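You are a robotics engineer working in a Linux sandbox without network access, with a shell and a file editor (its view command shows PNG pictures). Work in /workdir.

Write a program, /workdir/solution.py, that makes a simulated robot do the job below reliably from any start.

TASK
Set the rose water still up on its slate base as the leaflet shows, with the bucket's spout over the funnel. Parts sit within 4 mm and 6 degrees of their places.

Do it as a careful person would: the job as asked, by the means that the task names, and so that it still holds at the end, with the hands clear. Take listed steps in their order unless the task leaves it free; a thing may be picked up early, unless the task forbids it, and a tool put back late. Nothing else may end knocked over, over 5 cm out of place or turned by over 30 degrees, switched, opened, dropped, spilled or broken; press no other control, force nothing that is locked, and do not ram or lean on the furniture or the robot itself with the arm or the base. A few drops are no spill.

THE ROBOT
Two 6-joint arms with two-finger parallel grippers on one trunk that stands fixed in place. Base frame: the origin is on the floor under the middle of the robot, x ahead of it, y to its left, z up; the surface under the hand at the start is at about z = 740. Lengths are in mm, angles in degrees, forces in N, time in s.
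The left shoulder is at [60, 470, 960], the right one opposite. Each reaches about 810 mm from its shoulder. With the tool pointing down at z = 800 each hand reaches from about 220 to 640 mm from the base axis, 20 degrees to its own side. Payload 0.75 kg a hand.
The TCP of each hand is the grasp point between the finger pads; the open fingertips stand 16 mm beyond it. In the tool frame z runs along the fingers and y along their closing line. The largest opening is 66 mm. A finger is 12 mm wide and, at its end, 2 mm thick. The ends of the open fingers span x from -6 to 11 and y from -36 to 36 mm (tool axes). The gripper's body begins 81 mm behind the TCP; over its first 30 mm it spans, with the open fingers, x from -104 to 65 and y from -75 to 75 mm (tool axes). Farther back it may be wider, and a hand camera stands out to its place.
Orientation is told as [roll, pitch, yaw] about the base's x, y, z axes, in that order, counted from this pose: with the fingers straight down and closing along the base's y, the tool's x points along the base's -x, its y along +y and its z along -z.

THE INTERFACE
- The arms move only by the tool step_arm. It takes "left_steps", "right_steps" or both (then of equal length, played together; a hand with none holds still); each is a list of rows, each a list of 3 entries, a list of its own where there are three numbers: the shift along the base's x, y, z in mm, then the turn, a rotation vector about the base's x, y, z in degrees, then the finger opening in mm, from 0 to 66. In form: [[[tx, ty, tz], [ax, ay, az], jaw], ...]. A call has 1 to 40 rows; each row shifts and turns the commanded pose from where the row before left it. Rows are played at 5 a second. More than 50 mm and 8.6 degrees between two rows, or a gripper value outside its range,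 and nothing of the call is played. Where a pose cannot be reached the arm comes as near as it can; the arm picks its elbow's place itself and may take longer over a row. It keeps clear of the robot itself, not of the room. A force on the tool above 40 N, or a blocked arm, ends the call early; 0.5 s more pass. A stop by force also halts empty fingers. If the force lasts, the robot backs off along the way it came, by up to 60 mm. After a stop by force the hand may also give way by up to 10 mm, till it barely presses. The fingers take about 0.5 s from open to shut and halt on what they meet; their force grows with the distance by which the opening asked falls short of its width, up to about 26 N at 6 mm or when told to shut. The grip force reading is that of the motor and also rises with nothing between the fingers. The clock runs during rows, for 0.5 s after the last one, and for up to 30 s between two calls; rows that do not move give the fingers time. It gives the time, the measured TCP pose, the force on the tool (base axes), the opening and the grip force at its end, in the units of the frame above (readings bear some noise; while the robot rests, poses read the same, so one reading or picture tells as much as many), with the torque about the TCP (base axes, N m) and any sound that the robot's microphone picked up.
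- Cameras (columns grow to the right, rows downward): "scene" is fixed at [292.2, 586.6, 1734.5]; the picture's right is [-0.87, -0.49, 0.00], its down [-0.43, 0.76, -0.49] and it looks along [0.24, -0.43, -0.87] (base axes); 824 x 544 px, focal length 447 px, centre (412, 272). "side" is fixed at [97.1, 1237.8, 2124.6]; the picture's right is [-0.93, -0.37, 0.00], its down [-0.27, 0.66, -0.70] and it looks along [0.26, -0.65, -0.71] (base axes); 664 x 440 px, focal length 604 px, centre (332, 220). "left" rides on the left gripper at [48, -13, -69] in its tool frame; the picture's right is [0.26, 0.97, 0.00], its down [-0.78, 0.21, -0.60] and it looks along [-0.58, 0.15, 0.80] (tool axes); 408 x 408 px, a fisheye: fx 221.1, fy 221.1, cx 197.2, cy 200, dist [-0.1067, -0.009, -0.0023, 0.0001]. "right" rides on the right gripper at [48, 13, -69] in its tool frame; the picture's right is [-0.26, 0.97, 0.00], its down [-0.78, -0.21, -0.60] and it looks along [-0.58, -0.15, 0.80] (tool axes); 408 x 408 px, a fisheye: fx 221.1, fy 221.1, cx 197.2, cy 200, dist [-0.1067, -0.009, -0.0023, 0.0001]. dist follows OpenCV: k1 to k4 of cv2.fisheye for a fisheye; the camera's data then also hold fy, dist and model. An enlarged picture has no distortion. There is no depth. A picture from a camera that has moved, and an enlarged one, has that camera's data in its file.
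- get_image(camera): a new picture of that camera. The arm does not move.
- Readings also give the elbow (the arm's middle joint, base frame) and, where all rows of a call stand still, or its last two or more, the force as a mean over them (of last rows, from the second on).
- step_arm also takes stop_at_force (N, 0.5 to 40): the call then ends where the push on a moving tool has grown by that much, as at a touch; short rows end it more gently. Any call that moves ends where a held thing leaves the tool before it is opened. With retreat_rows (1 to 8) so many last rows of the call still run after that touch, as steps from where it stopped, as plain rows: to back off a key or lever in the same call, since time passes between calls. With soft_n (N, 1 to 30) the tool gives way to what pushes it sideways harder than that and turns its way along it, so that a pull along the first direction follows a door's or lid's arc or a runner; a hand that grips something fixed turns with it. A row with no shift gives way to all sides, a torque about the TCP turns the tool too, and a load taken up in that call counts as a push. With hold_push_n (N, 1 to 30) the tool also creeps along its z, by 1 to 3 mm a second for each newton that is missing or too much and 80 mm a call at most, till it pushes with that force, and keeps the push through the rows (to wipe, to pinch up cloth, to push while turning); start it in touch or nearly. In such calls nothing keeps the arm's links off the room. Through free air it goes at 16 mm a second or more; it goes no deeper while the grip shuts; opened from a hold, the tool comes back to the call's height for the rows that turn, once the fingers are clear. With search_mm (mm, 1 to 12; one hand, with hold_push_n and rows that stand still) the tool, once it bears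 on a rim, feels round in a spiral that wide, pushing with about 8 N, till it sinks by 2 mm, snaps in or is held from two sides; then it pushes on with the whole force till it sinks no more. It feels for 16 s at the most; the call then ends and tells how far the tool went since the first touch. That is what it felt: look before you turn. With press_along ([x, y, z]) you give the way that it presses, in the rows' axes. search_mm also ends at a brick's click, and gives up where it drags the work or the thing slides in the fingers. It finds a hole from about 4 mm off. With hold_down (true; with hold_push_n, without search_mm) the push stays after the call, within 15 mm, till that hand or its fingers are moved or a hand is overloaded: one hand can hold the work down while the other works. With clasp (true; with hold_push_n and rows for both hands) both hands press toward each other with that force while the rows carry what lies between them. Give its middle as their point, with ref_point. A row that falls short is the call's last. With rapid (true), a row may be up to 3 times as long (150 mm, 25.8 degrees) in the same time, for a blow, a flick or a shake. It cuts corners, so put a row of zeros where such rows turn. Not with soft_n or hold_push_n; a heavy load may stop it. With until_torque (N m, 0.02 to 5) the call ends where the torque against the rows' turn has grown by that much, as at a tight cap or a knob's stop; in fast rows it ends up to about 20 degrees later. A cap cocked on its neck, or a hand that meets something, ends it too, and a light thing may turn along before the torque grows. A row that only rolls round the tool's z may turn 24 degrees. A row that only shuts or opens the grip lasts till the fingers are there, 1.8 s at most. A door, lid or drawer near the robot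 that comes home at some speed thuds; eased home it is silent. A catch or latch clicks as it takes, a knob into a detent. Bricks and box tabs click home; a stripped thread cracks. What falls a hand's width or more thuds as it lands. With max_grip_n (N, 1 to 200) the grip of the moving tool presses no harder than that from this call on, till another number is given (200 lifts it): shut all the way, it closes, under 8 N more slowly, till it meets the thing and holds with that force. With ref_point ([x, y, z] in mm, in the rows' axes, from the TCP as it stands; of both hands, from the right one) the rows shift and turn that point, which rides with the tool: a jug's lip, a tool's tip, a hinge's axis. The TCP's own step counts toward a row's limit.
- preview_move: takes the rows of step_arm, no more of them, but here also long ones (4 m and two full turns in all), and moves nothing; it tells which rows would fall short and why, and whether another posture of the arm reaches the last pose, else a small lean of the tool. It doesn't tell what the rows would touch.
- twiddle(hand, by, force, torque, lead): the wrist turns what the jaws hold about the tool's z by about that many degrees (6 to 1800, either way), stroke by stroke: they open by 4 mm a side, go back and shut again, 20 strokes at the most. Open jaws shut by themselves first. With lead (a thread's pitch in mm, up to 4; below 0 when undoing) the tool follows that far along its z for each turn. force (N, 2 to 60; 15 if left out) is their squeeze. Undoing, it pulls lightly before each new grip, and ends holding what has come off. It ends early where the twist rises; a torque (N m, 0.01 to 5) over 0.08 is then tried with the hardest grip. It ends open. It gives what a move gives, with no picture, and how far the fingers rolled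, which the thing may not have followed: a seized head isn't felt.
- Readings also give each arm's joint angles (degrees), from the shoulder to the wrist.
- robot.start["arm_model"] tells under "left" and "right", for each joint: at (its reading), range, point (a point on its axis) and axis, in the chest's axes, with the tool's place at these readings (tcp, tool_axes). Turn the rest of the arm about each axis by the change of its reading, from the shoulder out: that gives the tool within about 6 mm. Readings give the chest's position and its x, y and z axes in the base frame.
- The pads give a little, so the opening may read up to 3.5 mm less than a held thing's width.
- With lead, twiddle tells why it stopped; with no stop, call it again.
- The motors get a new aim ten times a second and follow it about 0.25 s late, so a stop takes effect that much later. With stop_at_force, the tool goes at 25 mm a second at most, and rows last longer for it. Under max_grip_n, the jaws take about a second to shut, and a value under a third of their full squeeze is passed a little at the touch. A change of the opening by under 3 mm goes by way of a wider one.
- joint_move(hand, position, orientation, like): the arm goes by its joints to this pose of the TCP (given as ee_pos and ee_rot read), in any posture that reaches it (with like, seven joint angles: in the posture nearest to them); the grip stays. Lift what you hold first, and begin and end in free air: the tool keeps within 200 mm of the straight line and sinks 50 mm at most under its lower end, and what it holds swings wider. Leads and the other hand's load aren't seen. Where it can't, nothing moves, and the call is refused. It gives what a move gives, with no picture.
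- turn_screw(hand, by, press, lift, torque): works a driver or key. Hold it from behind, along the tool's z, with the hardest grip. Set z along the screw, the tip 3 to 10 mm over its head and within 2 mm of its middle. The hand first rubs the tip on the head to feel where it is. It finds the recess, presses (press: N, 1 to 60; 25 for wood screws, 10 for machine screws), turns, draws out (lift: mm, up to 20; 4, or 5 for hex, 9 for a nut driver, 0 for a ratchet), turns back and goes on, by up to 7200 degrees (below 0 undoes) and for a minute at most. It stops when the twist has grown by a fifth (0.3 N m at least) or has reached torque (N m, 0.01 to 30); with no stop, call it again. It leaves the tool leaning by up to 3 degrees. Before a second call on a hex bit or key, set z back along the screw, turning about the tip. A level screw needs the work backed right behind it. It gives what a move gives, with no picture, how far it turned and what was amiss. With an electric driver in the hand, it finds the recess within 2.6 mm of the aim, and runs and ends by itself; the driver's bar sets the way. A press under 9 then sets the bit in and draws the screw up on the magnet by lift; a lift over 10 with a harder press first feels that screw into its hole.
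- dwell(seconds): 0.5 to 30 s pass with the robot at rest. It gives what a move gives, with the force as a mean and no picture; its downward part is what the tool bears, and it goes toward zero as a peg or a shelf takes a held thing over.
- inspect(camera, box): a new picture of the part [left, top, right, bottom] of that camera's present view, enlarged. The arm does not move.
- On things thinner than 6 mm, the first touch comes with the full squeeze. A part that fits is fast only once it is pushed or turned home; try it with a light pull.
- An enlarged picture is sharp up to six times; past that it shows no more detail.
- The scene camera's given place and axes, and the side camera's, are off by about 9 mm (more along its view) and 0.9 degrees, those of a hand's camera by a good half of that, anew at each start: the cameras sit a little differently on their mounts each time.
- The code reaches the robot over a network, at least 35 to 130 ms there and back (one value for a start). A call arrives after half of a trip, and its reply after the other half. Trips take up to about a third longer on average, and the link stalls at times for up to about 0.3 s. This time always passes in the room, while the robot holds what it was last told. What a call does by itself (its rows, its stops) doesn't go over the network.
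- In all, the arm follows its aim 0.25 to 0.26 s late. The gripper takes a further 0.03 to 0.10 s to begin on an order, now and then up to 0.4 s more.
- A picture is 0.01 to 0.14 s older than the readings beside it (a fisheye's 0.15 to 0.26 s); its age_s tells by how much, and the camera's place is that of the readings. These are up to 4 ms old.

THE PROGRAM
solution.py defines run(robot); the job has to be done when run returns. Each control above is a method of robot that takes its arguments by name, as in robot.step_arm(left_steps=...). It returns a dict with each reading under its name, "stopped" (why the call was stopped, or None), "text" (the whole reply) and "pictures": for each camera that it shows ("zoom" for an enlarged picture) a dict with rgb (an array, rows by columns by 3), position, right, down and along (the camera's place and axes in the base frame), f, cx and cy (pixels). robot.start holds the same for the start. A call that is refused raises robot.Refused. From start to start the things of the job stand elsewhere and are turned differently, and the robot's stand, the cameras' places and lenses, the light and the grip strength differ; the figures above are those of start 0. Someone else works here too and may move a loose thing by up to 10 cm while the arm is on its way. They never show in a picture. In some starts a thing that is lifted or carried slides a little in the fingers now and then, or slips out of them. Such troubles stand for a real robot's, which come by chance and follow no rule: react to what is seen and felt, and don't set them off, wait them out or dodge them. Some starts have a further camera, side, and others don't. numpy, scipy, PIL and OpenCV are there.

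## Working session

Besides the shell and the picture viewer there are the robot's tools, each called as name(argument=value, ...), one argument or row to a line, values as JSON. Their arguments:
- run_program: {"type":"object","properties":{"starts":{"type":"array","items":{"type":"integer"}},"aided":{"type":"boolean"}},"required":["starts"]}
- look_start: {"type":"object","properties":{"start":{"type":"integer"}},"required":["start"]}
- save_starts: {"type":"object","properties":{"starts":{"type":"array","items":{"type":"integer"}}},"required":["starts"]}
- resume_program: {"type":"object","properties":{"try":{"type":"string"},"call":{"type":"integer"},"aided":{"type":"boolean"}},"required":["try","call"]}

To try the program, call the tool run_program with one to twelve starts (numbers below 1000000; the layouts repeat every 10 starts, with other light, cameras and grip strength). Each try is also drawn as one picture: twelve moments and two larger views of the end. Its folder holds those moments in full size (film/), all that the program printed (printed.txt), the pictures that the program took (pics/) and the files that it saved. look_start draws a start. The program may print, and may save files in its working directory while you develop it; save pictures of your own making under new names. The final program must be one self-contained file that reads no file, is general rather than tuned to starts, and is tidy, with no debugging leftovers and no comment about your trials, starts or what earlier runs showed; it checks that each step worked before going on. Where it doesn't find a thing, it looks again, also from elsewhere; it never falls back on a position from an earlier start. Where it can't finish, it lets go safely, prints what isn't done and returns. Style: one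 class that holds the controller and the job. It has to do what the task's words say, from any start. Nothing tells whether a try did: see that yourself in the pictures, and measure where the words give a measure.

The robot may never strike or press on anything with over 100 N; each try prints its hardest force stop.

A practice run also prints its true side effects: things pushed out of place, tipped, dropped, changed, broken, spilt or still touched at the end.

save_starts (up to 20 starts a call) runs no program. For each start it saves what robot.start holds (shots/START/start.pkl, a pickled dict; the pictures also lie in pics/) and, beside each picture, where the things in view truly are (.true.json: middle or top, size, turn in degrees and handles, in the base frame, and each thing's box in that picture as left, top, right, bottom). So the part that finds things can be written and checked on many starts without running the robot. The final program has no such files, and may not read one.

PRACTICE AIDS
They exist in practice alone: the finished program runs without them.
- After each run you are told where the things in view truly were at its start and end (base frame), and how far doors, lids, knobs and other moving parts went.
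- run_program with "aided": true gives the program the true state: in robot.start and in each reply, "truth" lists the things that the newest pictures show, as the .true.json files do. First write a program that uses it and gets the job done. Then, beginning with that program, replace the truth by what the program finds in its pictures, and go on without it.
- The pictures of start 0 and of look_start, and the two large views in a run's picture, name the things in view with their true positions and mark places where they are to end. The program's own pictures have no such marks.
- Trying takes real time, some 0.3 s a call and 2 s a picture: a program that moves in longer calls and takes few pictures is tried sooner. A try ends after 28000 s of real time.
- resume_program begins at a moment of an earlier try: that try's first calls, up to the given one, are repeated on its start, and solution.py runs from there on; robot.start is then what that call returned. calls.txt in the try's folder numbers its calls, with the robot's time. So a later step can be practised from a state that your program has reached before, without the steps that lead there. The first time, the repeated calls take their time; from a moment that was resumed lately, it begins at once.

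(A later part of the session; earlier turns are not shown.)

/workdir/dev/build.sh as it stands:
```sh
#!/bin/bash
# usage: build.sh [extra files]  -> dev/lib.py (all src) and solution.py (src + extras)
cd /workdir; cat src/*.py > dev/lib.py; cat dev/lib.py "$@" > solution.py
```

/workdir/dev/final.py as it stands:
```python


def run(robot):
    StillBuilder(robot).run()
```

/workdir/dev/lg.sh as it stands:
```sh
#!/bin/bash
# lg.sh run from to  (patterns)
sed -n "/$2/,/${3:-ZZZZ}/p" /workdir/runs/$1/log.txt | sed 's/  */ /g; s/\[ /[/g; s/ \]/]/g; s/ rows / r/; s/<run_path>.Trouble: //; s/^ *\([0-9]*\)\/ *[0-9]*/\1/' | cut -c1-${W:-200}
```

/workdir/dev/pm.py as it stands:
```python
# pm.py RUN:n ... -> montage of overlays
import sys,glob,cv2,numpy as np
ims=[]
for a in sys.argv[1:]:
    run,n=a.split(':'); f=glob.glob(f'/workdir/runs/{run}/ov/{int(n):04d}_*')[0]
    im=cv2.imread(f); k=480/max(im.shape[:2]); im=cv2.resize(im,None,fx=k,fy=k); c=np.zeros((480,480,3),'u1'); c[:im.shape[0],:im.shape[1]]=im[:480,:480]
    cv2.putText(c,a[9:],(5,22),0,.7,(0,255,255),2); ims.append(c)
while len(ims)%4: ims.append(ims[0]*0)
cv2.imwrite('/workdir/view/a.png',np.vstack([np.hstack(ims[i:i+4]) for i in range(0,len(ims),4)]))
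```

run_program(
  starts=[191,196,201,202,203,204,205,206,207,208,209,210],
)

```text
start 191: the program ran to its end; ended at 873 s after 554 calls; force stops 0; side effects: none; picture: runs/033_start191/film.png
truly, at the start (base frame, mm): slate still base middle [653.0, -107.0, 757.0], turned -6.0 degrees; spirit burner middle [505.0, 17.0, 752.0], turned 65.0 degrees; brass wick holder middle [355.0, 283.0, 762.0], turned 48.0 degrees; black pot stand middle [362.0, 435.0, 768.0], turned 126.0 degrees; copper pot middle [388.0, 2.0, 779.0], turned -19.0 degrees; sieve plate middle [453.0, 230.0, 762.0], turned -90.0 degrees; copper column middle [498.0, 460.0, 766.0], turned -1.0 degrees; rose petal basket middle [622.0, 62.0, 769.0], turned -111.0 degrees; onion dome middle [690.0, 349.0, 764.0], turned 112.0 degrees; rose water bottle middle [410.0, -359.0, 795.0], turned 128.0 degrees; drip funnel middle [703.0, -313.0, 761.0], turned 69.0 degrees; wooden pillar middle [772.0, -396.0, 808.0], turned -139.0 degrees; cooling bucket middle [522.0, -327.0, 790.0], turned -21.0 degrees; cooling coil middle [317.0, -374.0, 786.0], turned 104.0 degrees; arched steam pipe middle [417.0, -492.0, 768.0], turned 129.0 degrees; boiler parts board middle [490.0, 245.0, 748.0], turned -90.0 degrees
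truly, at the end (base frame, mm): slate still base middle [653.0, -107.0, 757.0], turned -6.0 degrees; spirit burner middle [563.0, -98.0, 770.0], turned 32.0 degrees; brass wick holder middle [562.0, -99.0, 784.0], turned 18.0 degrees; black pot stand middle [562.0, -98.0, 786.0], turned -29.0 degrees; copper pot middle [562.0, -98.0, 841.0], turned -29.0 degrees; sieve plate middle [562.0, -98.0, 877.0], turned 165.0 degrees; copper column middle [562.0, -98.0, 904.0], turned -162.0 degrees; rose petal basket middle [563.0, -99.0, 923.0], turned -135.0 degrees; onion dome middle [562.0, -99.0, 959.0], turned 88.0 degrees; rose water bottle middle [753.0, -117.0, 804.0], turned -115.0 degrees; drip funnel middle [753.0, -117.0, 851.0], turned 47.0 degrees; wooden pillar middle [681.0, -110.0, 826.0], turned -106.0 degrees; cooling bucket middle [704.0, -113.0, 924.0], turned -6.0 degrees; cooling coil middle [682.0, -111.0, 943.0], turned 29.0 degrees; arched steam pipe middle [622.0, -105.0, 1002.0], turned -6.0 degrees
survey 107s cpu 16 ['column [ 0.2 -2.3  3.3] t97/90']
The still is set up.
end 813s cpu 91 calls 554 seated 14

start 196: the program ran to its end; ended at 950 s after 587 calls; force stops 0; side effects: none; picture: runs/033_start196/film.png
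truly, at the start (base frame, mm): slate still base middle [583.0, -78.0, 757.0], turned 173.0 degrees; spirit burner middle [555.0, 208.0, 761.0], turned 158.0 degrees; brass wick holder middle [310.0, 66.0, 753.0], turned 124.0 degrees; black pot stand middle [479.0, 487.0, 768.0], turned 60.0 degrees; copper pot middle [524.0, 353.0, 788.0], turned -73.0 degrees; sieve plate middle [307.0, 482.0, 753.0], turned 29.0 degrees; copper column middle [503.0, 52.0, 776.0], turned -11.0 degrees; rose petal basket middle [329.0, 335.0, 778.0], turned 13.0 degrees; onion dome middle [580.0, 62.0, 771.0], turned -3.0 degrees; rose water bottle middle [333.0, -113.0, 786.0], turned -47.0 degrees; drip funnel middle [306.0, -458.0, 753.0], turned 108.0 degrees; wooden pillar middle [637.0, -265.0, 808.0], turned -57.0 degrees; cooling bucket middle [443.0, -217.0, 790.0], turned -2.0 degrees; cooling coil middle [665.0, -374.0, 786.0], turned 80.0 degrees; arched steam pipe middle [318.0, -317.0, 768.0], turned -37.0 degrees; boiler parts board middle [440.0, 295.0, 748.0], turned -90.0 degrees
truly, at the end (base frame, mm): slate still base middle [583.0, -78.0, 757.0], turned 173.0 degrees; spirit burner middle [675.0, -89.0, 770.0], turned 141.0 degrees; brass wick holder middle [675.0, -89.0, 784.0], turned 44.0 degrees; black pot stand middle [674.0, -89.0, 786.0], turned 30.0 degrees; copper pot middle [675.0, -89.0, 841.0], turned 149.0 degrees; sieve plate middle [675.0, -88.0, 877.0], turned -100.0 degrees; copper column middle [675.0, -89.0, 904.0], turned -21.0 degrees; rose petal basket middle [675.0, -89.0, 923.0], turned -6.0 degrees; onion dome middle [675.0, -89.0, 959.0], turned -20.0 degrees; rose water bottle middle [484.0, -66.0, 804.0], turned -30.0 degrees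; drip funnel middle [484.0, -65.0, 851.0], turned -7.0 degrees; wooden pillar middle [555.0, -74.0, 826.0], turned -33.0 degrees; cooling bucket middle [533.0, -72.0, 924.0], turned 173.0 degrees; cooling coil middle [556.0, -75.0, 943.0], turned 135.0 degrees; arched steam pipe middle [615.0, -81.0, 1002.0], turned 173.0 degrees; boiler parts board middle [440.0, 295.0, 748.0], turned -90.0 degrees
survey 103s cpu 16 []
The still is set up.
end 847s cpu 101 calls 587 seated 14

start 201: the program ran to its end; ended at 870 s after 512 calls; force stops 0; side effects: none; picture: runs/033_start201/film.png
truly, at the start (base frame, mm): slate still base middle [653.0, -107.0, 757.0], turned -6.0 degrees; spirit burner middle [505.0, 17.0, 752.0], turned 65.0 degrees; brass wick holder middle [355.0, 283.0, 762.0], turned 48.0 degrees; black pot stand middle [362.0, 435.0, 768.0], turned 126.0 degrees; copper pot middle [388.0, 2.0, 779.0], turned -19.0 degrees; sieve plate middle [453.0, 230.0, 762.0], turned -90.0 degrees; copper column middle [498.0, 460.0, 766.0], turned -1.0 degrees; rose petal basket middle [622.0, 62.0, 769.0], turned -111.0 degrees; onion dome middle [690.0, 349.0, 764.0], turned 112.0 degrees; rose water bottle middle [410.0, -359.0, 795.0], turned 128.0 degrees; drip funnel middle [703.0, -313.0, 761.0], turned 69.0 degrees; wooden pillar middle [772.0, -396.0, 808.0], turned -139.0 degrees; cooling bucket middle [522.0, -327.0, 790.0], turned -21.0 degrees; cooling coil middle [317.0, -374.0, 786.0], turned 104.0 degrees; arched steam pipe middle [417.0, -492.0, 768.0], turned 129.0 degrees; boiler parts board middle [490.0, 245.0, 748.0], turned -90.0 degrees
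truly, at the end (base frame, mm): slate still base middle [653.0, -107.0, 757.0], turned -6.0 degrees; spirit burner middle [562.0, -98.0, 770.0], turned 41.0 degrees; brass wick holder middle [562.0, -97.0, 784.0], turned 157.0 degrees; black pot stand middle [561.0, -99.0, 786.0], turned -29.0 degrees; copper pot middle [561.0, -99.0, 841.0], turned -39.0 degrees; sieve plate middle [562.0, -99.0, 877.0], turned 160.0 degrees; copper column middle [562.0, -100.0, 904.0], turned -174.0 degrees; rose petal basket middle [562.0, -100.0, 923.0], turned -138.0 degrees; onion dome middle [561.0, -100.0, 959.0], turned 25.0 degrees; rose water bottle middle [753.0, -117.0, 804.0], turned 30.0 degrees; drip funnel middle [753.0, -117.0, 851.0], turned 56.0 degrees; wooden pillar middle [681.0, -110.0, 826.0], turned -107.0 degrees; cooling bucket middle [704.0, -112.0, 924.0], turned -6.0 degrees; cooling coil middle [681.0, -111.0, 943.0], turned -140.0 degrees; arched steam pipe middle [621.0, -105.0, 1002.0], turned -5.0 degrees
survey 112s cpu 17 []
The still is set up.
end 752s cpu 84 calls 512 seated 14

start 202: the program ran to its end; ended at 863 s after 534 calls; force stops 0; side effects: none; picture: runs/033_start202/film.png
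truly, at the start (base frame, mm): slate still base middle [537.0, -17.0, 757.0], turned 85.0 degrees; spirit burner middle [355.0, -149.0, 752.0], turned 59.0 degrees; brass wick holder middle [607.0, 277.0, 753.0], turned -34.0 degrees; black pot stand middle [284.0, 412.0, 773.0], turned 30.0 degrees; copper pot middle [425.0, 230.0, 788.0], turned -90.0 degrees; sieve plate middle [306.0, 120.0, 753.0], turned -49.0 degrees; copper column middle [581.0, 459.0, 776.0], turned 148.0 degrees; rose petal basket middle [379.0, 436.0, 774.0], turned -164.0 degrees; onion dome middle [639.0, 208.0, 769.0], turned -76.0 degrees; rose water bottle middle [433.0, -340.0, 795.0], turned 12.0 degrees; drip funnel middle [304.0, -291.0, 770.0], turned -115.0 degrees; wooden pillar middle [579.0, -393.0, 817.0], turned 150.0 degrees; cooling bucket middle [313.0, -529.0, 764.0], turned -172.0 degrees; cooling coil middle [567.0, -511.0, 786.0], turned 112.0 degrees; arched steam pipe middle [367.0, -2.0, 764.0], turned -144.0 degrees; boiler parts board middle [440.0, 295.0, 748.0], turned -90.0 degrees
truly, at the end (base frame, mm): slate still base middle [537.0, -17.0, 757.0], turned 85.0 degrees; spirit burner middle [528.0, -108.0, 770.0], turned 54.0 degrees; brass wick holder middle [528.0, -108.0, 784.0], turned -113.0 degrees; black pot stand middle [529.0, -109.0, 786.0], turned 157.0 degrees; copper pot middle [529.0, -109.0, 841.0], turned -28.0 degrees; sieve plate middle [529.0, -109.0, 877.0], turned -85.0 degrees; copper column middle [529.0, -109.0, 904.0], turned 161.0 degrees; rose petal basket middle [529.0, -110.0, 923.0], turned -123.0 degrees; onion dome middle [529.0, -109.0, 959.0], turned -61.0 degrees; rose water bottle middle [546.0, 83.0, 804.0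], turned -79.0 degrees; drip funnel middle [547.0, 83.0, 851.0], turned 79.0 degrees; wooden pillar middle [539.0, 11.0, 826.0], turned 61.0 degrees; cooling bucket middle [542.0, 34.0, 924.0], turned 85.0 degrees; cooling coil middle [540.0, 12.0, 943.0], turned -123.0 degrees; arched steam pipe middle [535.0, -48.0, 1002.0], turned -95.0 degrees
survey 144s cpu 26 []
The still is set up.
end 808s cpu 99 calls 534 seated 14

start 203: the program ran to its end; ended at 846 s after 554 calls; force stops 0; side effects: none; picture: runs/033_start203/film.png
truly, at the start (base frame, mm): slate still base middle [514.0, -120.0, 757.0], turned -89.0 degrees; spirit burner middle [399.0, -165.0, 752.0], turned 167.0 degrees; brass wick holder middle [432.0, 212.0, 762.0], turned -114.0 degrees; black pot stand middle [400.0, 340.0, 775.0], turned -112.0 degrees; copper pot middle [450.0, 109.0, 788.0], turned -94.0 degrees; sieve plate middle [382.0, -42.0, 753.0], turned -56.0 degrees; copper column middle [547.0, 419.0, 766.0], turned 177.0 degrees; rose petal basket middle [584.0, 157.0, 778.0], turned 80.0 degrees; onion dome middle [492.0, 208.0, 780.0], turned -5.0 degrees; rose water bottle middle [743.0, -533.0, 786.0], turned -180.0 degrees; drip funnel middle [354.0, -345.0, 770.0], turned -73.0 degrees; wooden pillar middle [593.0, -629.0, 764.0], turned -7.0 degrees; cooling bucket middle [419.0, -542.0, 792.0], turned 141.0 degrees; cooling coil middle [375.0, -243.0, 786.0], turned 157.0 degrees; arched steam pipe middle [733.0, -263.0, 764.0], turned -130.0 degrees; cooler parts board middle [479.0, -437.0, 752.0], turned -88.0 degrees
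truly, at the end (base frame, mm): slate still base middle [514.0, -120.0, 757.0], turned -89.0 degrees; spirit burner middle [512.0, -28.0, 770.0], turned -68.0 degrees; brass wick holder middle [512.0, -29.0, 784.0], turned 150.0 degrees; black pot stand middle [513.0, -28.0, 786.0], turned 81.0 degrees; copper pot middle [513.0, -28.0, 841.0], turned -100.0 degrees; sieve plate middle [513.0, -28.0, 877.0], turned -52.0 degrees; copper column middle [513.0, -27.0, 904.0], turned -2.0 degrees; rose petal basket middle [514.0, -28.0, 923.0], turned 8.0 degrees; onion dome middle [514.0, -28.0, 959.0], turned -117.0 degrees; rose water bottle middle [516.0, -220.0, 804.0], turned -148.0 degrees; drip funnel middle [516.0, -219.0, 851.0], turned -80.0 degrees; wooden pillar middle [514.0, -148.0, 826.0], turned -25.0 degrees; cooling bucket middle [515.0, -171.0, 924.0], turned -89.0 degrees; cooling coil middle [515.0, -148.0, 943.0], turned -56.0 degrees; arched steam pipe middle [514.0, -87.0, 1002.0], turned -90.0 degrees
survey 116s cpu 18 ['funnel [  2.4 -10.1   1. ] t7/0']
the right arm stopped in row 9 (right hand): the held thing left the tool; the commanded pose is now the measured one
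The still is set up.
end 781s cpu 93 calls 554 seated 14

start 204: the program ran to its end; ended at 952 s after 645 calls; force stops 0; side effects: none; picture: runs/033_start204/film.png
truly, at the start (base frame, mm): slate still base middle [510.0, -70.0, 757.0], turned -90.0 degrees; spirit burner middle [663.0, -89.0, 752.0], turned -23.0 degrees; brass wick holder middle [428.0, 112.0, 753.0], turned -100.0 degrees; black pot stand middle [331.0, 305.0, 774.0], turned -36.0 degrees; copper pot middle [504.0, 261.0, 788.0], turned 27.0 degrees; sieve plate middle [383.0, 60.0, 753.0], turned -9.0 degrees; copper column middle [493.0, 365.0, 785.0], turned 81.0 degrees; rose petal basket middle [376.0, 459.0, 769.0], turned -95.0 degrees; onion dome middle [617.0, 267.0, 780.0], turned -41.0 degrees; rose water bottle middle [453.0, -265.0, 795.0], turned -62.0 degrees; drip funnel middle [471.0, -381.0, 770.0], turned -116.0 degrees; wooden pillar middle [624.0, -596.0, 764.0], turned -1.0 degrees; cooling bucket middle [712.0, -288.0, 764.0], turned 70.0 degrees; cooling coil middle [349.0, -34.0, 786.0], turned 91.0 degrees; arched steam pipe middle [406.0, -108.0, 764.0], turned -98.0 degrees; boiler parts board middle [490.0, 245.0, 748.0], turned -90.0 degrees
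truly, at the end (base frame, mm): slate still base middle [510.0, -70.0, 757.0], turned -90.0 degrees; spirit burner middle [510.0, 21.0, 770.0], turned 17.0 degrees; brass wick holder middle [509.0, 21.0, 784.0], turned 98.0 degrees; black pot stand middle [510.0, 22.0, 786.0], turned 98.0 degrees; copper pot middle [511.0, 22.0, 841.0], turned 34.0 degrees; sieve plate middle [511.0, 22.0, 877.0], turned -9.0 degrees; copper column middle [510.0, 22.0, 904.0], turned 76.0 degrees; rose petal basket middle [511.0, 22.0, 923.0], turned -7.0 degrees; onion dome middle [510.0, 22.0, 959.0], turned -67.0 degrees; rose water bottle middle [510.0, -170.0, 804.0], turned -58.0 degrees; drip funnel middle [510.0, -169.0, 851.0], turned -49.0 degrees; wooden pillar middle [510.0, -98.0, 826.0], turned 46.0 degrees; cooling bucket middle [509.0, -121.0, 924.0], turned -90.0 degrees; cooling coil middle [509.0, -98.0, 943.0], turned 77.0 degrees; arched steam pipe middle [510.0, -38.0, 1002.0], turned -91.0 degrees
survey 108s cpu 18 ['funnel [2.8 3.4 1.1] t11/0']
the wick holder does not go in
the right arm stopped in row 12 (right hand): the held thing left the tool; the commanded pose is now the measured one
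The still is set up.
end 886s cpu 121 calls 645 seated 14

start 205: the program ran to its end; ended at 863 s after 540 calls; force stops 0; side effects: none; picture: runs/033_start205/film.png
truly, at the start (base frame, mm): slate still base middle [450.0, -104.0, 757.0], turned 4.0 degrees; spirit burner middle [343.0, 241.0, 761.0], turned 29.0 degrees; brass wick holder middle [351.0, 362.0, 748.0], turned -68.0 degrees; black pot stand middle [560.0, 151.0, 777.0], turned -65.0 degrees; copper pot middle [425.0, 130.0, 788.0], turned -90.0 degrees; sieve plate middle [477.0, 277.0, 762.0], turned 0.0 degrees; copper column middle [415.0, 427.0, 776.0], turned 115.0 degrees; rose petal basket middle [369.0, 20.0, 769.0], turned -63.0 degrees; onion dome middle [517.0, 34.0, 771.0], turned -6.0 degrees; rose water bottle middle [523.0, -502.0, 795.0], turned 60.0 degrees; drip funnel middle [624.0, -633.0, 761.0], turned 39.0 degrees; wooden pillar middle [370.0, -642.0, 808.0], turned 123.0 degrees; cooling bucket middle [338.0, -424.0, 790.0], turned 54.0 degrees; cooling coil middle [472.0, -245.0, 786.0], turned 121.0 degrees; arched steam pipe middle [329.0, -243.0, 764.0], turned -39.0 degrees; cooler parts board middle [440.0, -435.0, 752.0], turned -90.0 degrees
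truly, at the end (base frame, mm): slate still base middle [450.0, -104.0, 757.0], turned 4.0 degrees; spirit burner middle [358.0, -110.0, 770.0], turned 145.0 degrees; brass wick holder middle [359.0, -109.0, 784.0], turned -104.0 degrees; black pot stand middle [358.0, -110.0, 786.0], turned -94.0 degrees; copper pot middle [358.0, -110.0, 841.0], turned -102.0 degrees; sieve plate middle [359.0, -110.0, 877.0], turned 93.0 degrees; copper column middle [358.0, -111.0, 904.0], turned -170.0 degrees; rose petal basket middle [359.0, -111.0, 923.0], turned -67.0 degrees; onion dome middle [359.0, -111.0, 959.0], turned 116.0 degrees; rose water bottle middle [550.0, -98.0, 804.0], turned 109.0 degrees; drip funnel middle [550.0, -97.0, 851.0], turned 89.0 degrees; wooden pillar middle [478.0, -102.0, 826.0], turned -169.0 degrees; cooling bucket middle [501.0, -101.0, 924.0], turned 3.0 degrees; cooling coil middle [479.0, -103.0, 943.0], turned 113.0 degrees; arched steam pipe middle [419.0, -107.0, 1002.0], turned 4.0 degrees; boiler parts board middle [440.0, 196.0, 748.0], turned -90.0 degrees
survey 108s cpu 16 []
by ends [462.6  24.8 747.3] [451.   19.8 747.9] True
the left arm stopped in row 14 (left hand): the held thing left the tool; the commanded pose is now the measured one
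The still is set up.
end 760s cpu 86 calls 540 seated 14

start 206: the program ran to its end; ended at 1026 s after 638 calls; force stops 0; side effects: none; picture: runs/033_start206/film.png
truly, at the start (base frame, mm): slate still base middle [583.0, -78.0, 757.0], turned 173.0 degrees; spirit burner middle [555.0, 208.0, 761.0], turned 158.0 degrees; brass wick holder middle [310.0, 66.0, 753.0], turned 124.0 degrees; black pot stand middle [479.0, 487.0, 768.0], turned 60.0 degrees; copper pot middle [524.0, 353.0, 788.0], turned -73.0 degrees; sieve plate middle [307.0, 482.0, 753.0], turned 29.0 degrees; copper column middle [503.0, 52.0, 776.0], turned -11.0 degrees; rose petal basket middle [329.0, 335.0, 778.0], turned 13.0 degrees; onion dome middle [580.0, 61.0, 771.0], turned -3.0 degrees; rose water bottle middle [333.0, -113.0, 786.0], turned -47.0 degrees; drip funnel middle [306.0, -458.0, 753.0], turned 108.0 degrees; wooden pillar middle [637.0, -265.0, 808.0], turned -57.0 degrees; cooling bucket middle [443.0, -217.0, 790.0], turned -2.0 degrees; cooling coil middle [665.0, -375.0, 786.0], turned 80.0 degrees; arched steam pipe middle [318.0, -317.0, 768.0], turned -37.0 degrees; boiler parts board middle [440.0, 295.0, 748.0], turned -90.0 degrees
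truly, at the end (base frame, mm): slate still base middle [583.0, -78.0, 757.0], turned 173.0 degrees; spirit burner middle [675.0, -89.0, 770.0], turned 131.0 degrees; brass wick holder middle [676.0, -89.0, 784.0], turned 39.0 degrees; black pot stand middle [674.0, -89.0, 786.0], turned 29.0 degrees; copper pot middle [674.0, -89.0, 841.0], turned 143.0 degrees; sieve plate middle [675.0, -89.0, 877.0], turned -30.0 degrees; copper column middle [675.0, -89.0, 904.0], turned -35.0 degrees; rose petal basket middle [675.0, -88.0, 923.0], turned -4.0 degrees; onion dome middle [675.0, -89.0, 959.0], turned -15.0 degrees; rose water bottle middle [484.0, -66.0, 804.0], turned -32.0 degrees; drip funnel middle [484.0, -66.0, 851.0], turned -9.0 degrees; wooden pillar middle [556.0, -74.0, 826.0], turned -36.0 degrees; cooling bucket middle [533.0, -72.0, 924.0], turned 173.0 degrees; cooling coil middle [557.0, -74.0, 943.0], turned 92.0 degrees; arched steam pipe middle [616.0, -81.0, 1002.0], turned 173.0 degrees; boiler parts board middle [440.0, 295.0, 748.0], turned -90.0 degrees
survey 116s cpu 17 []
The still is set up.
end 885s cpu 108 calls 638 seated 14

start 207: the program ran to its end; ended at 811 s after 602 calls; force stops 0; side effects: none; picture: runs/033_start207/film.png
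truly, at the start (base frame, mm): slate still base middle [488.0, -5.0, 757.0], turned -13.0 degrees; spirit burner middle [467.0, 375.0, 761.0], turned -5.0 degrees; brass wick holder middle [495.0, 448.0, 753.0], turned -69.0 degrees; black pot stand middle [594.0, 282.0, 777.0], turned 71.0 degrees; copper pot middle [443.0, 167.0, 788.0], turned -177.0 degrees; sieve plate middle [536.0, 151.0, 762.0], turned -137.0 degrees; copper column middle [615.0, 170.0, 785.0], turned 100.0 degrees; rose petal basket middle [518.0, 300.0, 778.0], turned -87.0 degrees; onion dome middle [621.0, 479.0, 771.0], turned -113.0 degrees; rose water bottle middle [316.0, -286.0, 786.0], turned -86.0 degrees; drip funnel middle [368.0, -160.0, 761.0], turned -83.0 degrees; wooden pillar middle [692.0, -175.0, 808.0], turned -167.0 degrees; cooling bucket middle [605.0, -435.0, 790.0], turned -169.0 degrees; cooling coil middle [490.0, -165.0, 786.0], turned 118.0 degrees; arched steam pipe middle [420.0, -275.0, 768.0], turned 98.0 degrees; cooler parts board middle [494.0, -352.0, 752.0], turned -91.0 degrees
truly, at the end (base frame, mm): slate still base middle [488.0, -5.0, 757.0], turned -13.0 degrees; spirit burner middle [399.0, 15.0, 770.0], turned -54.0 degrees; brass wick holder middle [400.0, 15.0, 784.0], turned -117.0 degrees; black pot stand middle [398.0, 16.0, 786.0], turned 40.0 degrees; copper pot middle [399.0, 16.0, 841.0], turned 168.0 degrees; sieve plate middle [399.0, 16.0, 877.0], turned -158.0 degrees; copper column middle [399.0, 15.0, 904.0], turned 75.0 degrees; rose petal basket middle [399.0, 15.0, 923.0], turned -116.0 degrees; onion dome middle [399.0, 15.0, 959.0], turned -147.0 degrees; rose water bottle middle [586.0, -27.0, 804.0], turned 119.0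 degrees; drip funnel middle [587.0, -27.0, 851.0], turned 24.0 degrees; wooden pillar middle [516.0, -11.0, 826.0], turned -129.0 degrees; cooling bucket middle [539.0, -17.0, 924.0], turned -13.0 degrees; cooling coil middle [517.0, -11.0, 943.0], turned 36.0 degrees; arched steam pipe middle [458.0, 2.0, 1002.0], turned -13.0 degrees
survey 90s cpu 14 []
the stand is not where it was
the left arm stopped in row 11 (left hand): the held thing left the tool; the commanded pose is now the measured one
the left arm stopped in row 10 (left hand): the held thing left the tool; the commanded pose is now the measured one
the right arm stopped in row 17 (right hand): the held thing left the tool; the commanded pose is now the measured one
The still is set up.
end 795s cpu 94 calls 602 seated 14

start 208: the program ran to its end; ended at 983 s after 603 calls; force stops 0; side effects: none; picture: runs/033_start208/film.png
truly, at the start (base frame, mm): slate still base middle [641.0, 129.0, 757.0], turned -1.0 degrees; spirit burner middle [358.0, 401.0, 761.0], turned -105.0 degrees; brass wick holder middle [671.0, 393.0, 753.0], turned 1.0 degrees; black pot stand middle [328.0, 523.0, 774.0], turned -117.0 degrees; copper pot middle [318.0, 292.0, 782.0], turned 0.0 degrees; sieve plate middle [392.0, 189.0, 753.0], turned 133.0 degrees; copper column middle [476.0, 418.0, 785.0], turned -18.0 degrees; rose petal basket middle [490.0, 266.0, 769.0], turned -169.0 degrees; onion dome middle [464.0, 576.0, 780.0], turned -156.0 degrees; rose water bottle middle [479.0, -393.0, 786.0], turned -13.0 degrees; drip funnel middle [501.0, -271.0, 770.0], turned -156.0 degrees; wooden pillar middle [702.0, -389.0, 808.0], turned 33.0 degrees; cooling bucket middle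 [616.0, -104.0, 790.0], turned 51.0 degrees; cooling coil middle [634.0, 10.0, 786.0], turned -145.0 degrees; arched steam pipe middle [411.0, -133.0, 773.0], turned -23.0 degrees; boiler parts board middle [491.0, 456.0, 748.0], turned -87.0 degrees
truly, at the end (base frame, mm): slate still base middle [641.0, 129.0, 757.0], turned -1.0 degrees; spirit burner middle [550.0, 131.0, 770.0], turned 7.0 degrees; brass wick holder middle [550.0, 131.0, 784.0], turned -29.0 degrees; black pot stand middle [549.0, 131.0, 786.0], turned -69.0 degrees; copper pot middle [549.0, 131.0, 841.0], turned -160.0 degrees; sieve plate middle [549.0, 131.0, 877.0], turned 126.0 degrees; copper column middle [549.0, 130.0, 904.0], turned -48.0 degrees; rose petal basket middle [550.0, 131.0, 923.0], turned -147.0 degrees; onion dome middle [549.0, 131.0, 959.0], turned -65.0 degrees; rose water bottle middle [740.0, 128.0, 804.0], turned 123.0 degrees; drip funnel middle [741.0, 128.0, 851.0], turned -26.0 degrees; wooden pillar middle [669.0, 128.0, 826.0], turned -29.0 degrees; cooling bucket middle [692.0, 128.0, 924.0], turned -1.0 degrees; cooling coil middle [670.0, 129.0, 943.0], turned -149.0 degrees; arched steam pipe middle [609.0, 130.0, 1002.0], turned -1.0 degrees
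survey 93s cpu 16 []
The still is set up.
end 863s cpu 99 calls 603 seated 14

start 209: the program ran to its end; ended at 669 s after 448 calls; force stops 0; side effects: none; picture: runs/033_start209/film.png
truly, at the start (base frame, mm): slate still base middle [460.0, -20.0, 757.0], turned -90.0 degrees; spirit burner middle [299.0, 0.0, 752.0], turned -125.0 degrees; brass wick holder middle [289.0, 480.0, 753.0], turned 126.0 degrees; black pot stand middle [355.0, 416.0, 777.0], turned -115.0 degrees; copper pot middle [626.0, -25.0, 779.0], turned -74.0 degrees; sieve plate middle [519.0, 433.0, 759.0], turned 156.0 degrees; copper column middle [590.0, 113.0, 776.0], turned -43.0 degrees; rose petal basket middle [534.0, 271.0, 778.0], turned -40.0 degrees; onion dome middle [341.0, 98.0, 771.0], turned 73.0 degrees; rose water bottle middle [638.0, -128.0, 786.0], turned 100.0 degrees; drip funnel middle [291.0, -484.0, 761.0], turned 19.0 degrees; wooden pillar middle [427.0, -514.0, 808.0], turned -14.0 degrees; cooling bucket middle [546.0, -295.0, 790.0], turned 73.0 degrees; cooling coil middle [331.0, -125.0, 786.0], turned -10.0 degrees; arched steam pipe middle [330.0, -335.0, 768.0], turned 19.0 degrees; boiler parts board middle [440.0, 295.0, 748.0], turned -90.0 degrees
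truly, at the end (base frame, mm): slate still base middle [460.0, -20.0, 757.0], turned -90.0 degrees; spirit burner middle [460.0, 72.0, 770.0], turned -116.0 degrees; brass wick holder middle [459.0, 72.0, 784.0], turned 83.0 degrees; black pot stand middle [460.0, 72.0, 786.0], turned -157.0 degrees; copper pot middle [461.0, 72.0, 841.0], turned -63.0 degrees; sieve plate middle [461.0, 71.0, 877.0], turned 87.0 degrees; copper column middle [461.0, 72.0, 904.0], turned -34.0 degrees; rose petal basket middle [461.0, 71.0, 923.0], turned -58.0 degrees; onion dome middle [461.0, 72.0, 959.0], turned 83.0 degrees; rose water bottle middle [461.0, -120.0, 804.0], turned 107.0 degrees; drip funnel middle [461.0, -121.0, 851.0], turned 61.0 degrees; wooden pillar middle [460.0, -48.0, 826.0], turned 36.0 degrees; cooling bucket middle [460.0, -71.0, 924.0], turned -90.0 degrees; cooling coil middle [461.0, -47.0, 943.0], turned -10.0 degrees; arched steam pipe middle [461.0, 12.0, 1002.0], turned -90.0 degrees; boiler parts board middle [440.0, 295.0, 748.0], turned -90.0 degrees
survey 104s cpu 16 []
The still is set up.
end 629s cpu 75 calls 448 seated 14

start 210: the program ran to its end; ended at 661 s after 479 calls; force stops 0; side effects: none; picture: runs/033_start210/film.png
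truly, at the start (base frame, mm): slate still base middle [510.0, -20.0, 757.0], turned -90.0 degrees; spirit burner middle [366.0, 314.0, 761.0], turned 114.0 degrees; brass wick holder middle [391.0, 88.0, 753.0], turned 150.0 degrees; black pot stand middle [506.0, 487.0, 768.0], turned 179.0 degrees; copper pot middle [527.0, 209.0, 788.0], turned -71.0 degrees; sieve plate middle [625.0, 261.0, 760.0], turned -4.0 degrees; copper column middle [446.0, 367.0, 785.0], turned -76.0 degrees; rose petal basket middle [604.0, 353.0, 778.0], turned 134.0 degrees; onion dome middle [635.0, 62.0, 771.0], turned -4.0 degrees; rose water bottle middle [579.0, -359.0, 795.0], turned 155.0 degrees; drip funnel middle [618.0, -244.0, 770.0], turned -120.0 degrees; wooden pillar middle [616.0, -510.0, 808.0], turned -138.0 degrees; cooling bucket middle [498.0, -234.0, 790.0], turned 25.0 degrees; cooling coil middle [678.0, -70.0, 786.0], turned 141.0 degrees; arched steam pipe middle [472.0, -403.0, 773.0], turned 102.0 degrees; boiler parts board middle [471.0, 294.0, 748.0], turned -90.0 degrees
truly, at the end (base frame, mm): slate still base middle [510.0, -20.0, 757.0], turned -90.0 degrees; spirit burner middle [511.0, 72.0, 770.0], turned 95.0 degrees; brass wick holder middle [511.0, 72.0, 784.0], turned 154.0 degrees; black pot stand middle [510.0, 72.0, 786.0], turned 127.0 degrees; copper pot middle [511.0, 72.0, 841.0], turned -80.0 degrees; sieve plate middle [511.0, 72.0, 877.0], turned -27.0 degrees; copper column middle [511.0, 72.0, 904.0], turned -109.0 degrees; rose petal basket middle [512.0, 72.0, 923.0], turned 107.0 degrees; onion dome middle [511.0, 72.0, 959.0], turned 20.0 degrees; rose water bottle middle [510.0, -120.0, 804.0], turned -174.0 degrees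; drip funnel middle [510.0, -120.0, 851.0], turned -110.0 degrees; wooden pillar middle [510.0, -47.0, 826.0], turned -88.0 degrees; cooling bucket middle [510.0, -71.0, 924.0], turned -91.0 degrees; cooling coil middle [510.0, -48.0, 943.0], turned 139.0 degrees; arched steam pipe middle [511.0, 12.0, 1002.0], turned -90.0 degrees
survey 111s cpu 15 []
The still is set up.
end 665s cpu 81 calls 479 seated 14
```

```bash
cd /workdir; mkdir -p bak/src_033; cp src/* bak/src_033/; echo '{"limit":3600}' > dev/conf.json; dev/build.sh dev/final.py; cp solution.py bak/final_033.py; wc solution.py; awk 'length>120' solution.py; W=150 dev/lg.sh 033_start204 'CHECKPOINT wick ' 'CHECKPOINT stand' | sed -E 's/\| (slate|boiler|cooler|leaflet|stand|pot|sieve|column|basket|dome|pipe|coil|bucket|bottle|funnel|pillar)[^|]*//g' | cut -c1-130 | head -130
```

```text
  2350  15419 128640 solution.py
142 >> CHECKPOINT wick call 75
144 0076_scene 
145 planned wick holder ('wick holder', None)
145 0077_scene 
145 >> PICK wick holder left width 16 tilt -15 cost 2.4 at [429.8 115.8 753.4] q [-48. 56.2 57. 8.5 77.2 31.6]
147 #78 r r28 pos [114.2 -215.6 1037.9] F [0.7 3.6 0.5] w 53.2 
149 #79 l r26 pos [431.9 78.4 856.5] F [-4.9 4.3 -0.9] w 31.8 
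150 #81 l r12 pos [431. 97. 791.1] F [-0.9 1.2 1.4] w 31.8 
151 0080_left | wick ho + q0.55 s1.00 x5 d1.0 
152 #83 l r7 pos [430.6 100.5 772.8] F [-0.1 0.4 2.2] w 31.8 
152 #84 l r7 pos [430.4 104.1 760.5] F [-0.5 -1. 1.1] w 31.8 
154 #85 l r8 pos [429.1 105.5 758.5] F [-3.1 2.9 1.9] w 14.7 
155 #86 l r10 pos [428.2 104.9 789.8] F [1.4 -1.4 -3.1] w 14.7 
156 0082_left | wick ho + q0.65 s1.00 x4 d0.5
156 0087_left | wick ho + q0.65 s0.80 x16 d1.9
156 >> in hand: shift [0.3 1.3 -3.6] turn [-0.7 1. -0.4] width 14.7
159 #88 l r30 pos [511. 18.5 826.7] F [1.2 -2.6 0.7] w 14.7 
160 0089_left | wick ho + q0.74 s0.82 x3 d0.3 | burner + q0.76 s0.44 x11 d1.8 
160 >> wanted 36.2 aside 6.5 height 37.1 lean 0.5 seen [True, True]
161 0090_scene | wick ho + q0.36 s0.68 x4 d0.6 | burner + q0.65 s0.81 x1 d0.3 
161 >> wanted 36.2 aside 6.6 height 36.5 lean 0.5 seen [True, True]
162 0091_side | wick ho ? q0.25 s0.37 | burner + q0.76 s0.79 x0 d0.0 
162 >> wanted 36.2 aside 6.5 height 36.4 lean 0.5 seen [None, True]
163 #92 l r9 pos [506.2 22.7 807.3] F [6. -8. -1.9] w 14.7 
164 0093_left | wick ho + q0.73 s0.81 x1 d0.1 | burner + q0.80 s0.50 x14 d0.2 
164 >> wanted 16.2 aside 1.2 height 16.5 lean 0.2 seen [True, True]
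165 #94 l r7 pos [506.6 23.4 798.1] F [-1.2 0.1 5.2] w 14.6 
166 0095_left | wick ho + q0.70 s0.80 x0 d0.1 | burner + q0.85 s0.47 x3 d0.1 
166 >> wanted 4.2 aside 1.0 height 7.2 lean 0.2 seen [True, True]
167 #96 l r6 pos [506.7 23.2 797.7] F [-0.8 0. 12.6] w 14.6 
168 0097_left | wick ho + q0.69 s0.80 x0 d0.0 | burner + q0.83 s0.48 x3 d0.1 
168 >> wanted -2.0 aside 1.1 height 6.7 lean 0.3 seen [True, True]
169 #98 l r7 pos [507. 22.8 797.6] F [-3.2 3.7 15.] w 14.6 
170 0099_left | wick ho + q0.68 s0.83 x3 d0.0 | burner + q0.83 s0.47 x2 d0.1 
170 >> wanted -7.0 aside 1.5 height 6.7 lean 0.1 seen [True, True]
171 #100 l r6 pos [505.5 25.4 807.1] F [6.6 -6.6 -1.7] w 14.7 
173 0101_left | wick ho + q0.70 s0.84 x4 d0.1 | burner + q0.73 s0.55 x3 d0.0 
173 >> wanted 16.2 aside 2.0 height 16.1 lean 0.6 seen [True, True]
173 #102 l r5 pos [504.7 25. 806.6] F [-2.2 2.9 -0.6] w 14.7 
174 0103_left | wick ho + q0.71 s0.82 x3 d0.0 | burner + q0.72 s0.55 x2 d0.0 
174 >> wanted 16.2 aside 1.8 height 15.5 lean 0.8 seen [True, True]
175 #104 l r5 pos [506.3 22.7 807.7] F [6.1 -5.6 -2.3] w 14.7 
175 0105_left | wick ho + q0.72 s0.84 x2 d0.0 | burner + q0.78 s0.49 x0 d0.0 
175 >> wanted 16.2 aside 1.3 height 16.7 lean 0.2 seen [True, True]
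176 #106 l r7 pos [506.1 23.2 797.8] F [0.7 -0.8 4.1] w 14.7 
178 0107_left | wick ho + q0.71 s0.82 x1 d0.0 | burner + q0.90 s0.47 x1 d0.0 
178 >> wanted 4.2 aside 1.0 height 6.9 lean 0.2 seen [True, True]
179 #108 l r6 pos [506.4 22.8 797.5] F [-2.4 2.4 10.5] w 14.6 
179 0109_left | wick ho + q0.70 s0.82 x1 d0.0 | burner + q0.89 s0.47 x3 d0.1 
179 >> wanted -2.0 aside 1.3 height 6.7 lean 0.2 seen [True, True]
181 #110 l r7 pos [506.4 22.6 797.2] F [-4.3 3.8 15.6] w 14.7 
182 0111_left | wick ho + q0.69 s0.83 x2 d0.0 | burner + q0.89 s0.46 x3 d0.1 
182 >> wanted -7.0 aside 1.4 height 6.6 lean 0.5 seen [True, True]
183 #112 l r6 pos [507.2 20.3 812.5] F [5.9 -6.9 -1.8] w 14.6 
183 0113_left | wick ho + q0.71 s0.83 x2 d0.0 | burner + q0.84 s0.44 x7 d0.1 
183 >> wanted 16.2 aside 4.0 height 21.7 lean 0.9 seen [True, True]
184 #114 l r6 pos [503.9 25.2 804.5] F [1.4 -1.4 0.7] w 14.6 
185 0115_left | wick ho + q0.69 s0.82 x2 d0.0 | burner + q0.74 s0.56 x2 d0.1 
185 >> wanted 16.2 aside 2.3 height 13.5 lean 0.4 seen [True, True]
186 #116 l r5 pos [506.4 23.6 807.3] F [4.9 -3.6 -0.8] w 14.6 
186 0117_left | wick ho + q0.71 s0.82 x1 d0.0 | burner + q0.86 s0.47 x0 d0.0 
186 >> wanted 16.2 aside 1.6 height 16.4 lean 0.2 seen [True, True]
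187 #118 l r7 pos [505.5 24.1 797.6] F [0.5 0.3 3.9] w 14.6 
188 0119_left | wick ho + q0.68 s0.82 x1 d0.0 | burner + q0.91 s0.47 x12 d0.1 
188 >> wanted 4.2 aside 0.6 height 6.8 lean 0.0 seen [True, True]
189 #120 l r6 pos [506. 23.2 797.6] F [-4.8 5.5 9.2] w 14.7 
190 0121_left | wick ho + q0.69 s0.83 x1 d0.0 | burner + q0.91 s0.47 x2 d0.0 
190 >> wanted -2.0 aside 1.2 height 6.8 lean 0.3 seen [True, True]
192 #122 l r7 pos [506.3 22.7 797.3] F [-4.6 3.3 16.] w 14.6 
193 0123_left | wick ho + q0.70 s0.81 x2 d0.0 | burner + q0.90 s0.44 x6 d0.0 
193 >> wanted -7.0 aside 1.6 height 6.6 lean 0.6 seen [True, True]
194 #124 l r6 pos [505.8 24.4 807.] F [0.4 0. -2.] w 14.6 
195 0125_left | wick ho + q0.71 s0.84 x2 d0.0 | burner + q0.79 s0.51 x4 d0.0 
195 >> wanted 16.2 aside 1.5 height 16.1 lean 0.3 seen [True, True]
196 #126 l r7 pos [505.7 23.3 797.8] F [-2.2 2.9 5.7] w 14.6 
198 0127_left | wick ho + q0.69 s0.85 x2 d0.0 | burner + q0.90 s0.46 x3 d0.0 
198 >> wanted 4.2 aside 0.9 height 6.9 lean 0.0 seen [True, True]
199 #128 l r6 pos [506.1 22.8 797.5] F [-1.9 1.4 12.5] w 14.7 
200 0129_left | wick ho + q0.71 s0.83 x2 d0.0 | burner + q0.92 s0.45 x2 d0.0 
200 >> wanted -2.0 aside 1.4 height 6.7 lean 0.3 seen [True, True]
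201 #130 l r7 pos [506.4 22.4 797.4] F [-4.4 3.8 16.4] w 14.6 
202 0131_left | wick ho + q0.68 s0.84 x6 d0.0 | burner + q0.91 s0.45 x4 d0.0 
202 >> wanted -7.0 aside 1.8 height 6.7 lean 0.5 seen [True, True]
204 #132 l r6 pos [506.3 21.4 811.7] F [-0.5 1.7 -1.6] w 14.6 
205 0133_left | wick ho + q0.69 s0.85 x7 d0.0 | burner + q0.83 s0.48 x7 d0.0 
205 >> wanted 16.2 aside 2.1 height 20.7 lean 0.1 seen [True, True]
206 #134 l r5 pos [504.3 24.7 804.] F [5.2 -5.6 -1.6] w 14.6 
207 0135_left | wick ho + q0.67 s0.85 x6 d0.0 | burner + q0.78 s0.56 x1 d0.0 
207 >> wanted 16.2 aside 1.9 height 12.9 lean 0.5 seen [True, True]
208 #136 l r5 pos [503.5 21.7 806.4] F [3. -1.2 -2.3] w 14.6 
209 0137_left | wick ho + q0.69 s0.83 x6 d0.0 | burner + q0.84 s0.48 x1 d0.0 
209 >> wanted 16.2 aside 1.8 height 15.4 lean 0.1 seen [True, True]
210 #138 l r7 pos [504.5 22.7 797.9] F [0. 0.2 4.6] w 14.6 
210 >> TROUBLE the wick holder does not go in
212 #139 l r10 pos [504. 22.2 826.7] F [1.6 -1.5 -2.4] w 14.6 
217 #140 l r40 pos [443.9 6.7 826.2] F [1.9 -1.7 -1.3] w 14.6 
221 #141 l r27 pos [413.2 -2.7 783.9] F [-2.5 1.4 1.7] w 14.6 
222 #143 l r8 pos [413.3 -2.8 763.7] F [-1.3 1.7 1.6] w 14.6 
223 0142_left | wick ho + q0.69 s0.84 x7 d0.0
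224 #145 l r5 pos [413.6 -2.9 759.4] F [-2.8 3.9 2.2] w 14.6 
225 #146 l r6 pos [413.7 -2.4 757.4] F [-1.1 0.5 0.8] w 31.9 
226 #147 l r10 pos [416.4 9.3 801.3] F [4.6 -6.1 -1.8] w 31.9 
227 0144_left | wick ho + q0.68 s0.85 x6 d0.0
229 #149 l r32 pos [115. 215.8 1039.4] F [0.8 -2. 0.7] w 31.9 
230 0148_left | wick ho + q0.62 s1.00 x1 d1.8
231 0150_scene 
232 0151_side 
232 0152_scene | burner + q0.73 s0.81 x2 d0.1
232 0153_side | burner + q0.76 s0.81 x2 d0.1
232 >> STILL burn 0.5/0.3/0.4
232 >> CHECKPOINT wick2 call 153
234 0154_scene 
235 planned wick holder ('wick holder', None)
235 0155_scene 
235 >> PICK wick holder left width 16 tilt 30 cost 2.4 at [409.4 1. 753.2] q [-48.3 47.9 78.5 -30.3 31.7 51.2]
236 #156 l r22 pos [406. 40.5 848.9] F [-2.8 2.9 0.4] w 31.9 
238 #158 l r12 pos [409.3 9.3 796.2] F [-4. 3. 1.4] w 31.9 
239 0157_left | wick ho + q0.61 s1.00 x17 d1.0
240 #160 l r7 pos [412.7 -0.6 778.1] F [-2.6 3.3 1.9] w 31.9 
240 #161 l r7 pos [413.1 -7.8 768.1] F [-3.9 4.4 1.4] w 31.9 
241 #162 l r8 pos [413.5 -8.4 768.3] F [-2.9 3.9 1.3] w 14.3 
243 #163 l r10 pos [413.5 -9.3 800.7] F [1.9 -1.3 -2.3] w 14.3 
243 0159_left | wick ho + q0.64 s1.00 x14 d0.4
243 0164_left | wick ho + q0.65 s0.80 x9 d2.2
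243 >> in hand: shift [0.2 1. 0.9] turn [-0.6 1.2 -0.] width 14.3
246 #165 l r17 pos [510.1 18.4 836.1] F [-5.6 4.7 1.4] w 14.3 
247 0166_left | wick ho + q0.65 s0.79 x1 d0.3 | burner + q0.73 s1.00 x4 d0.5 
247 >> wanted 36.2 aside 2.4 height 36.0 lean 0.4 seen [True, True]
247 0167_scene | wick ho + q0.35 s0.80 x1 d0.2 | burner + q0.73 s0.78 x1 d0.2 
247 >> wanted 36.2 aside 2.3 height 36.0 lean 0.5 seen [True, True]
```

```bash
cd /workdir; python dev/pm.py 033_start204:87 033_start204:90 033_start204:99 033_start204:170; W=150 dev/lg.sh 033_start204 'CHECKPOINT wick2' 'CHECKPOINT stand' | grep "wanted\|#\|check" | tail -12
```

```text
248 >> wanted 36.2 aside 2.4 height 36.0 lean 0.5 seen [True, True]
249 #169 l r8 pos [509.4 20.6 816.9] F [0.4 -1. 1.9] w 14.3 
250 >> wanted 16.2 aside 1.2 height 16.6 lean 0.4 seen [True, True]
251 #171 l r7 pos [511.1 20.8 804.4] F [-5.8 4.3 2.2] w 14.3 
252 >> wanted 4.2 aside 0.6 height 3.8 lean 0.1 seen [True, True]
253 #173 l r6 pos [510.4 21.2 801.6] F [-3.7 3.1 4.5] w 14.3 
253 >> wanted -2.0 aside 0.4 height 0.9 lean 0.3 seen [True, True]
255 #175 l r6 pos [511.9 22. 801.5] F [-2.4 3.5 2.9] w 32.2 
256 #176 l r10 pos [494.3 38.8 839.] F [4.3 -3.3 -2.1] w 32.6 
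257 >> check aside 0.3 height -0.4 lean 0.7 seen [True, True]
257 >> check aside 0.5 height -0.3 lean 0.8 seen [True, True]
258 >> check aside 0.5 height -0.3 lean 0.6 seen [True, True]
```

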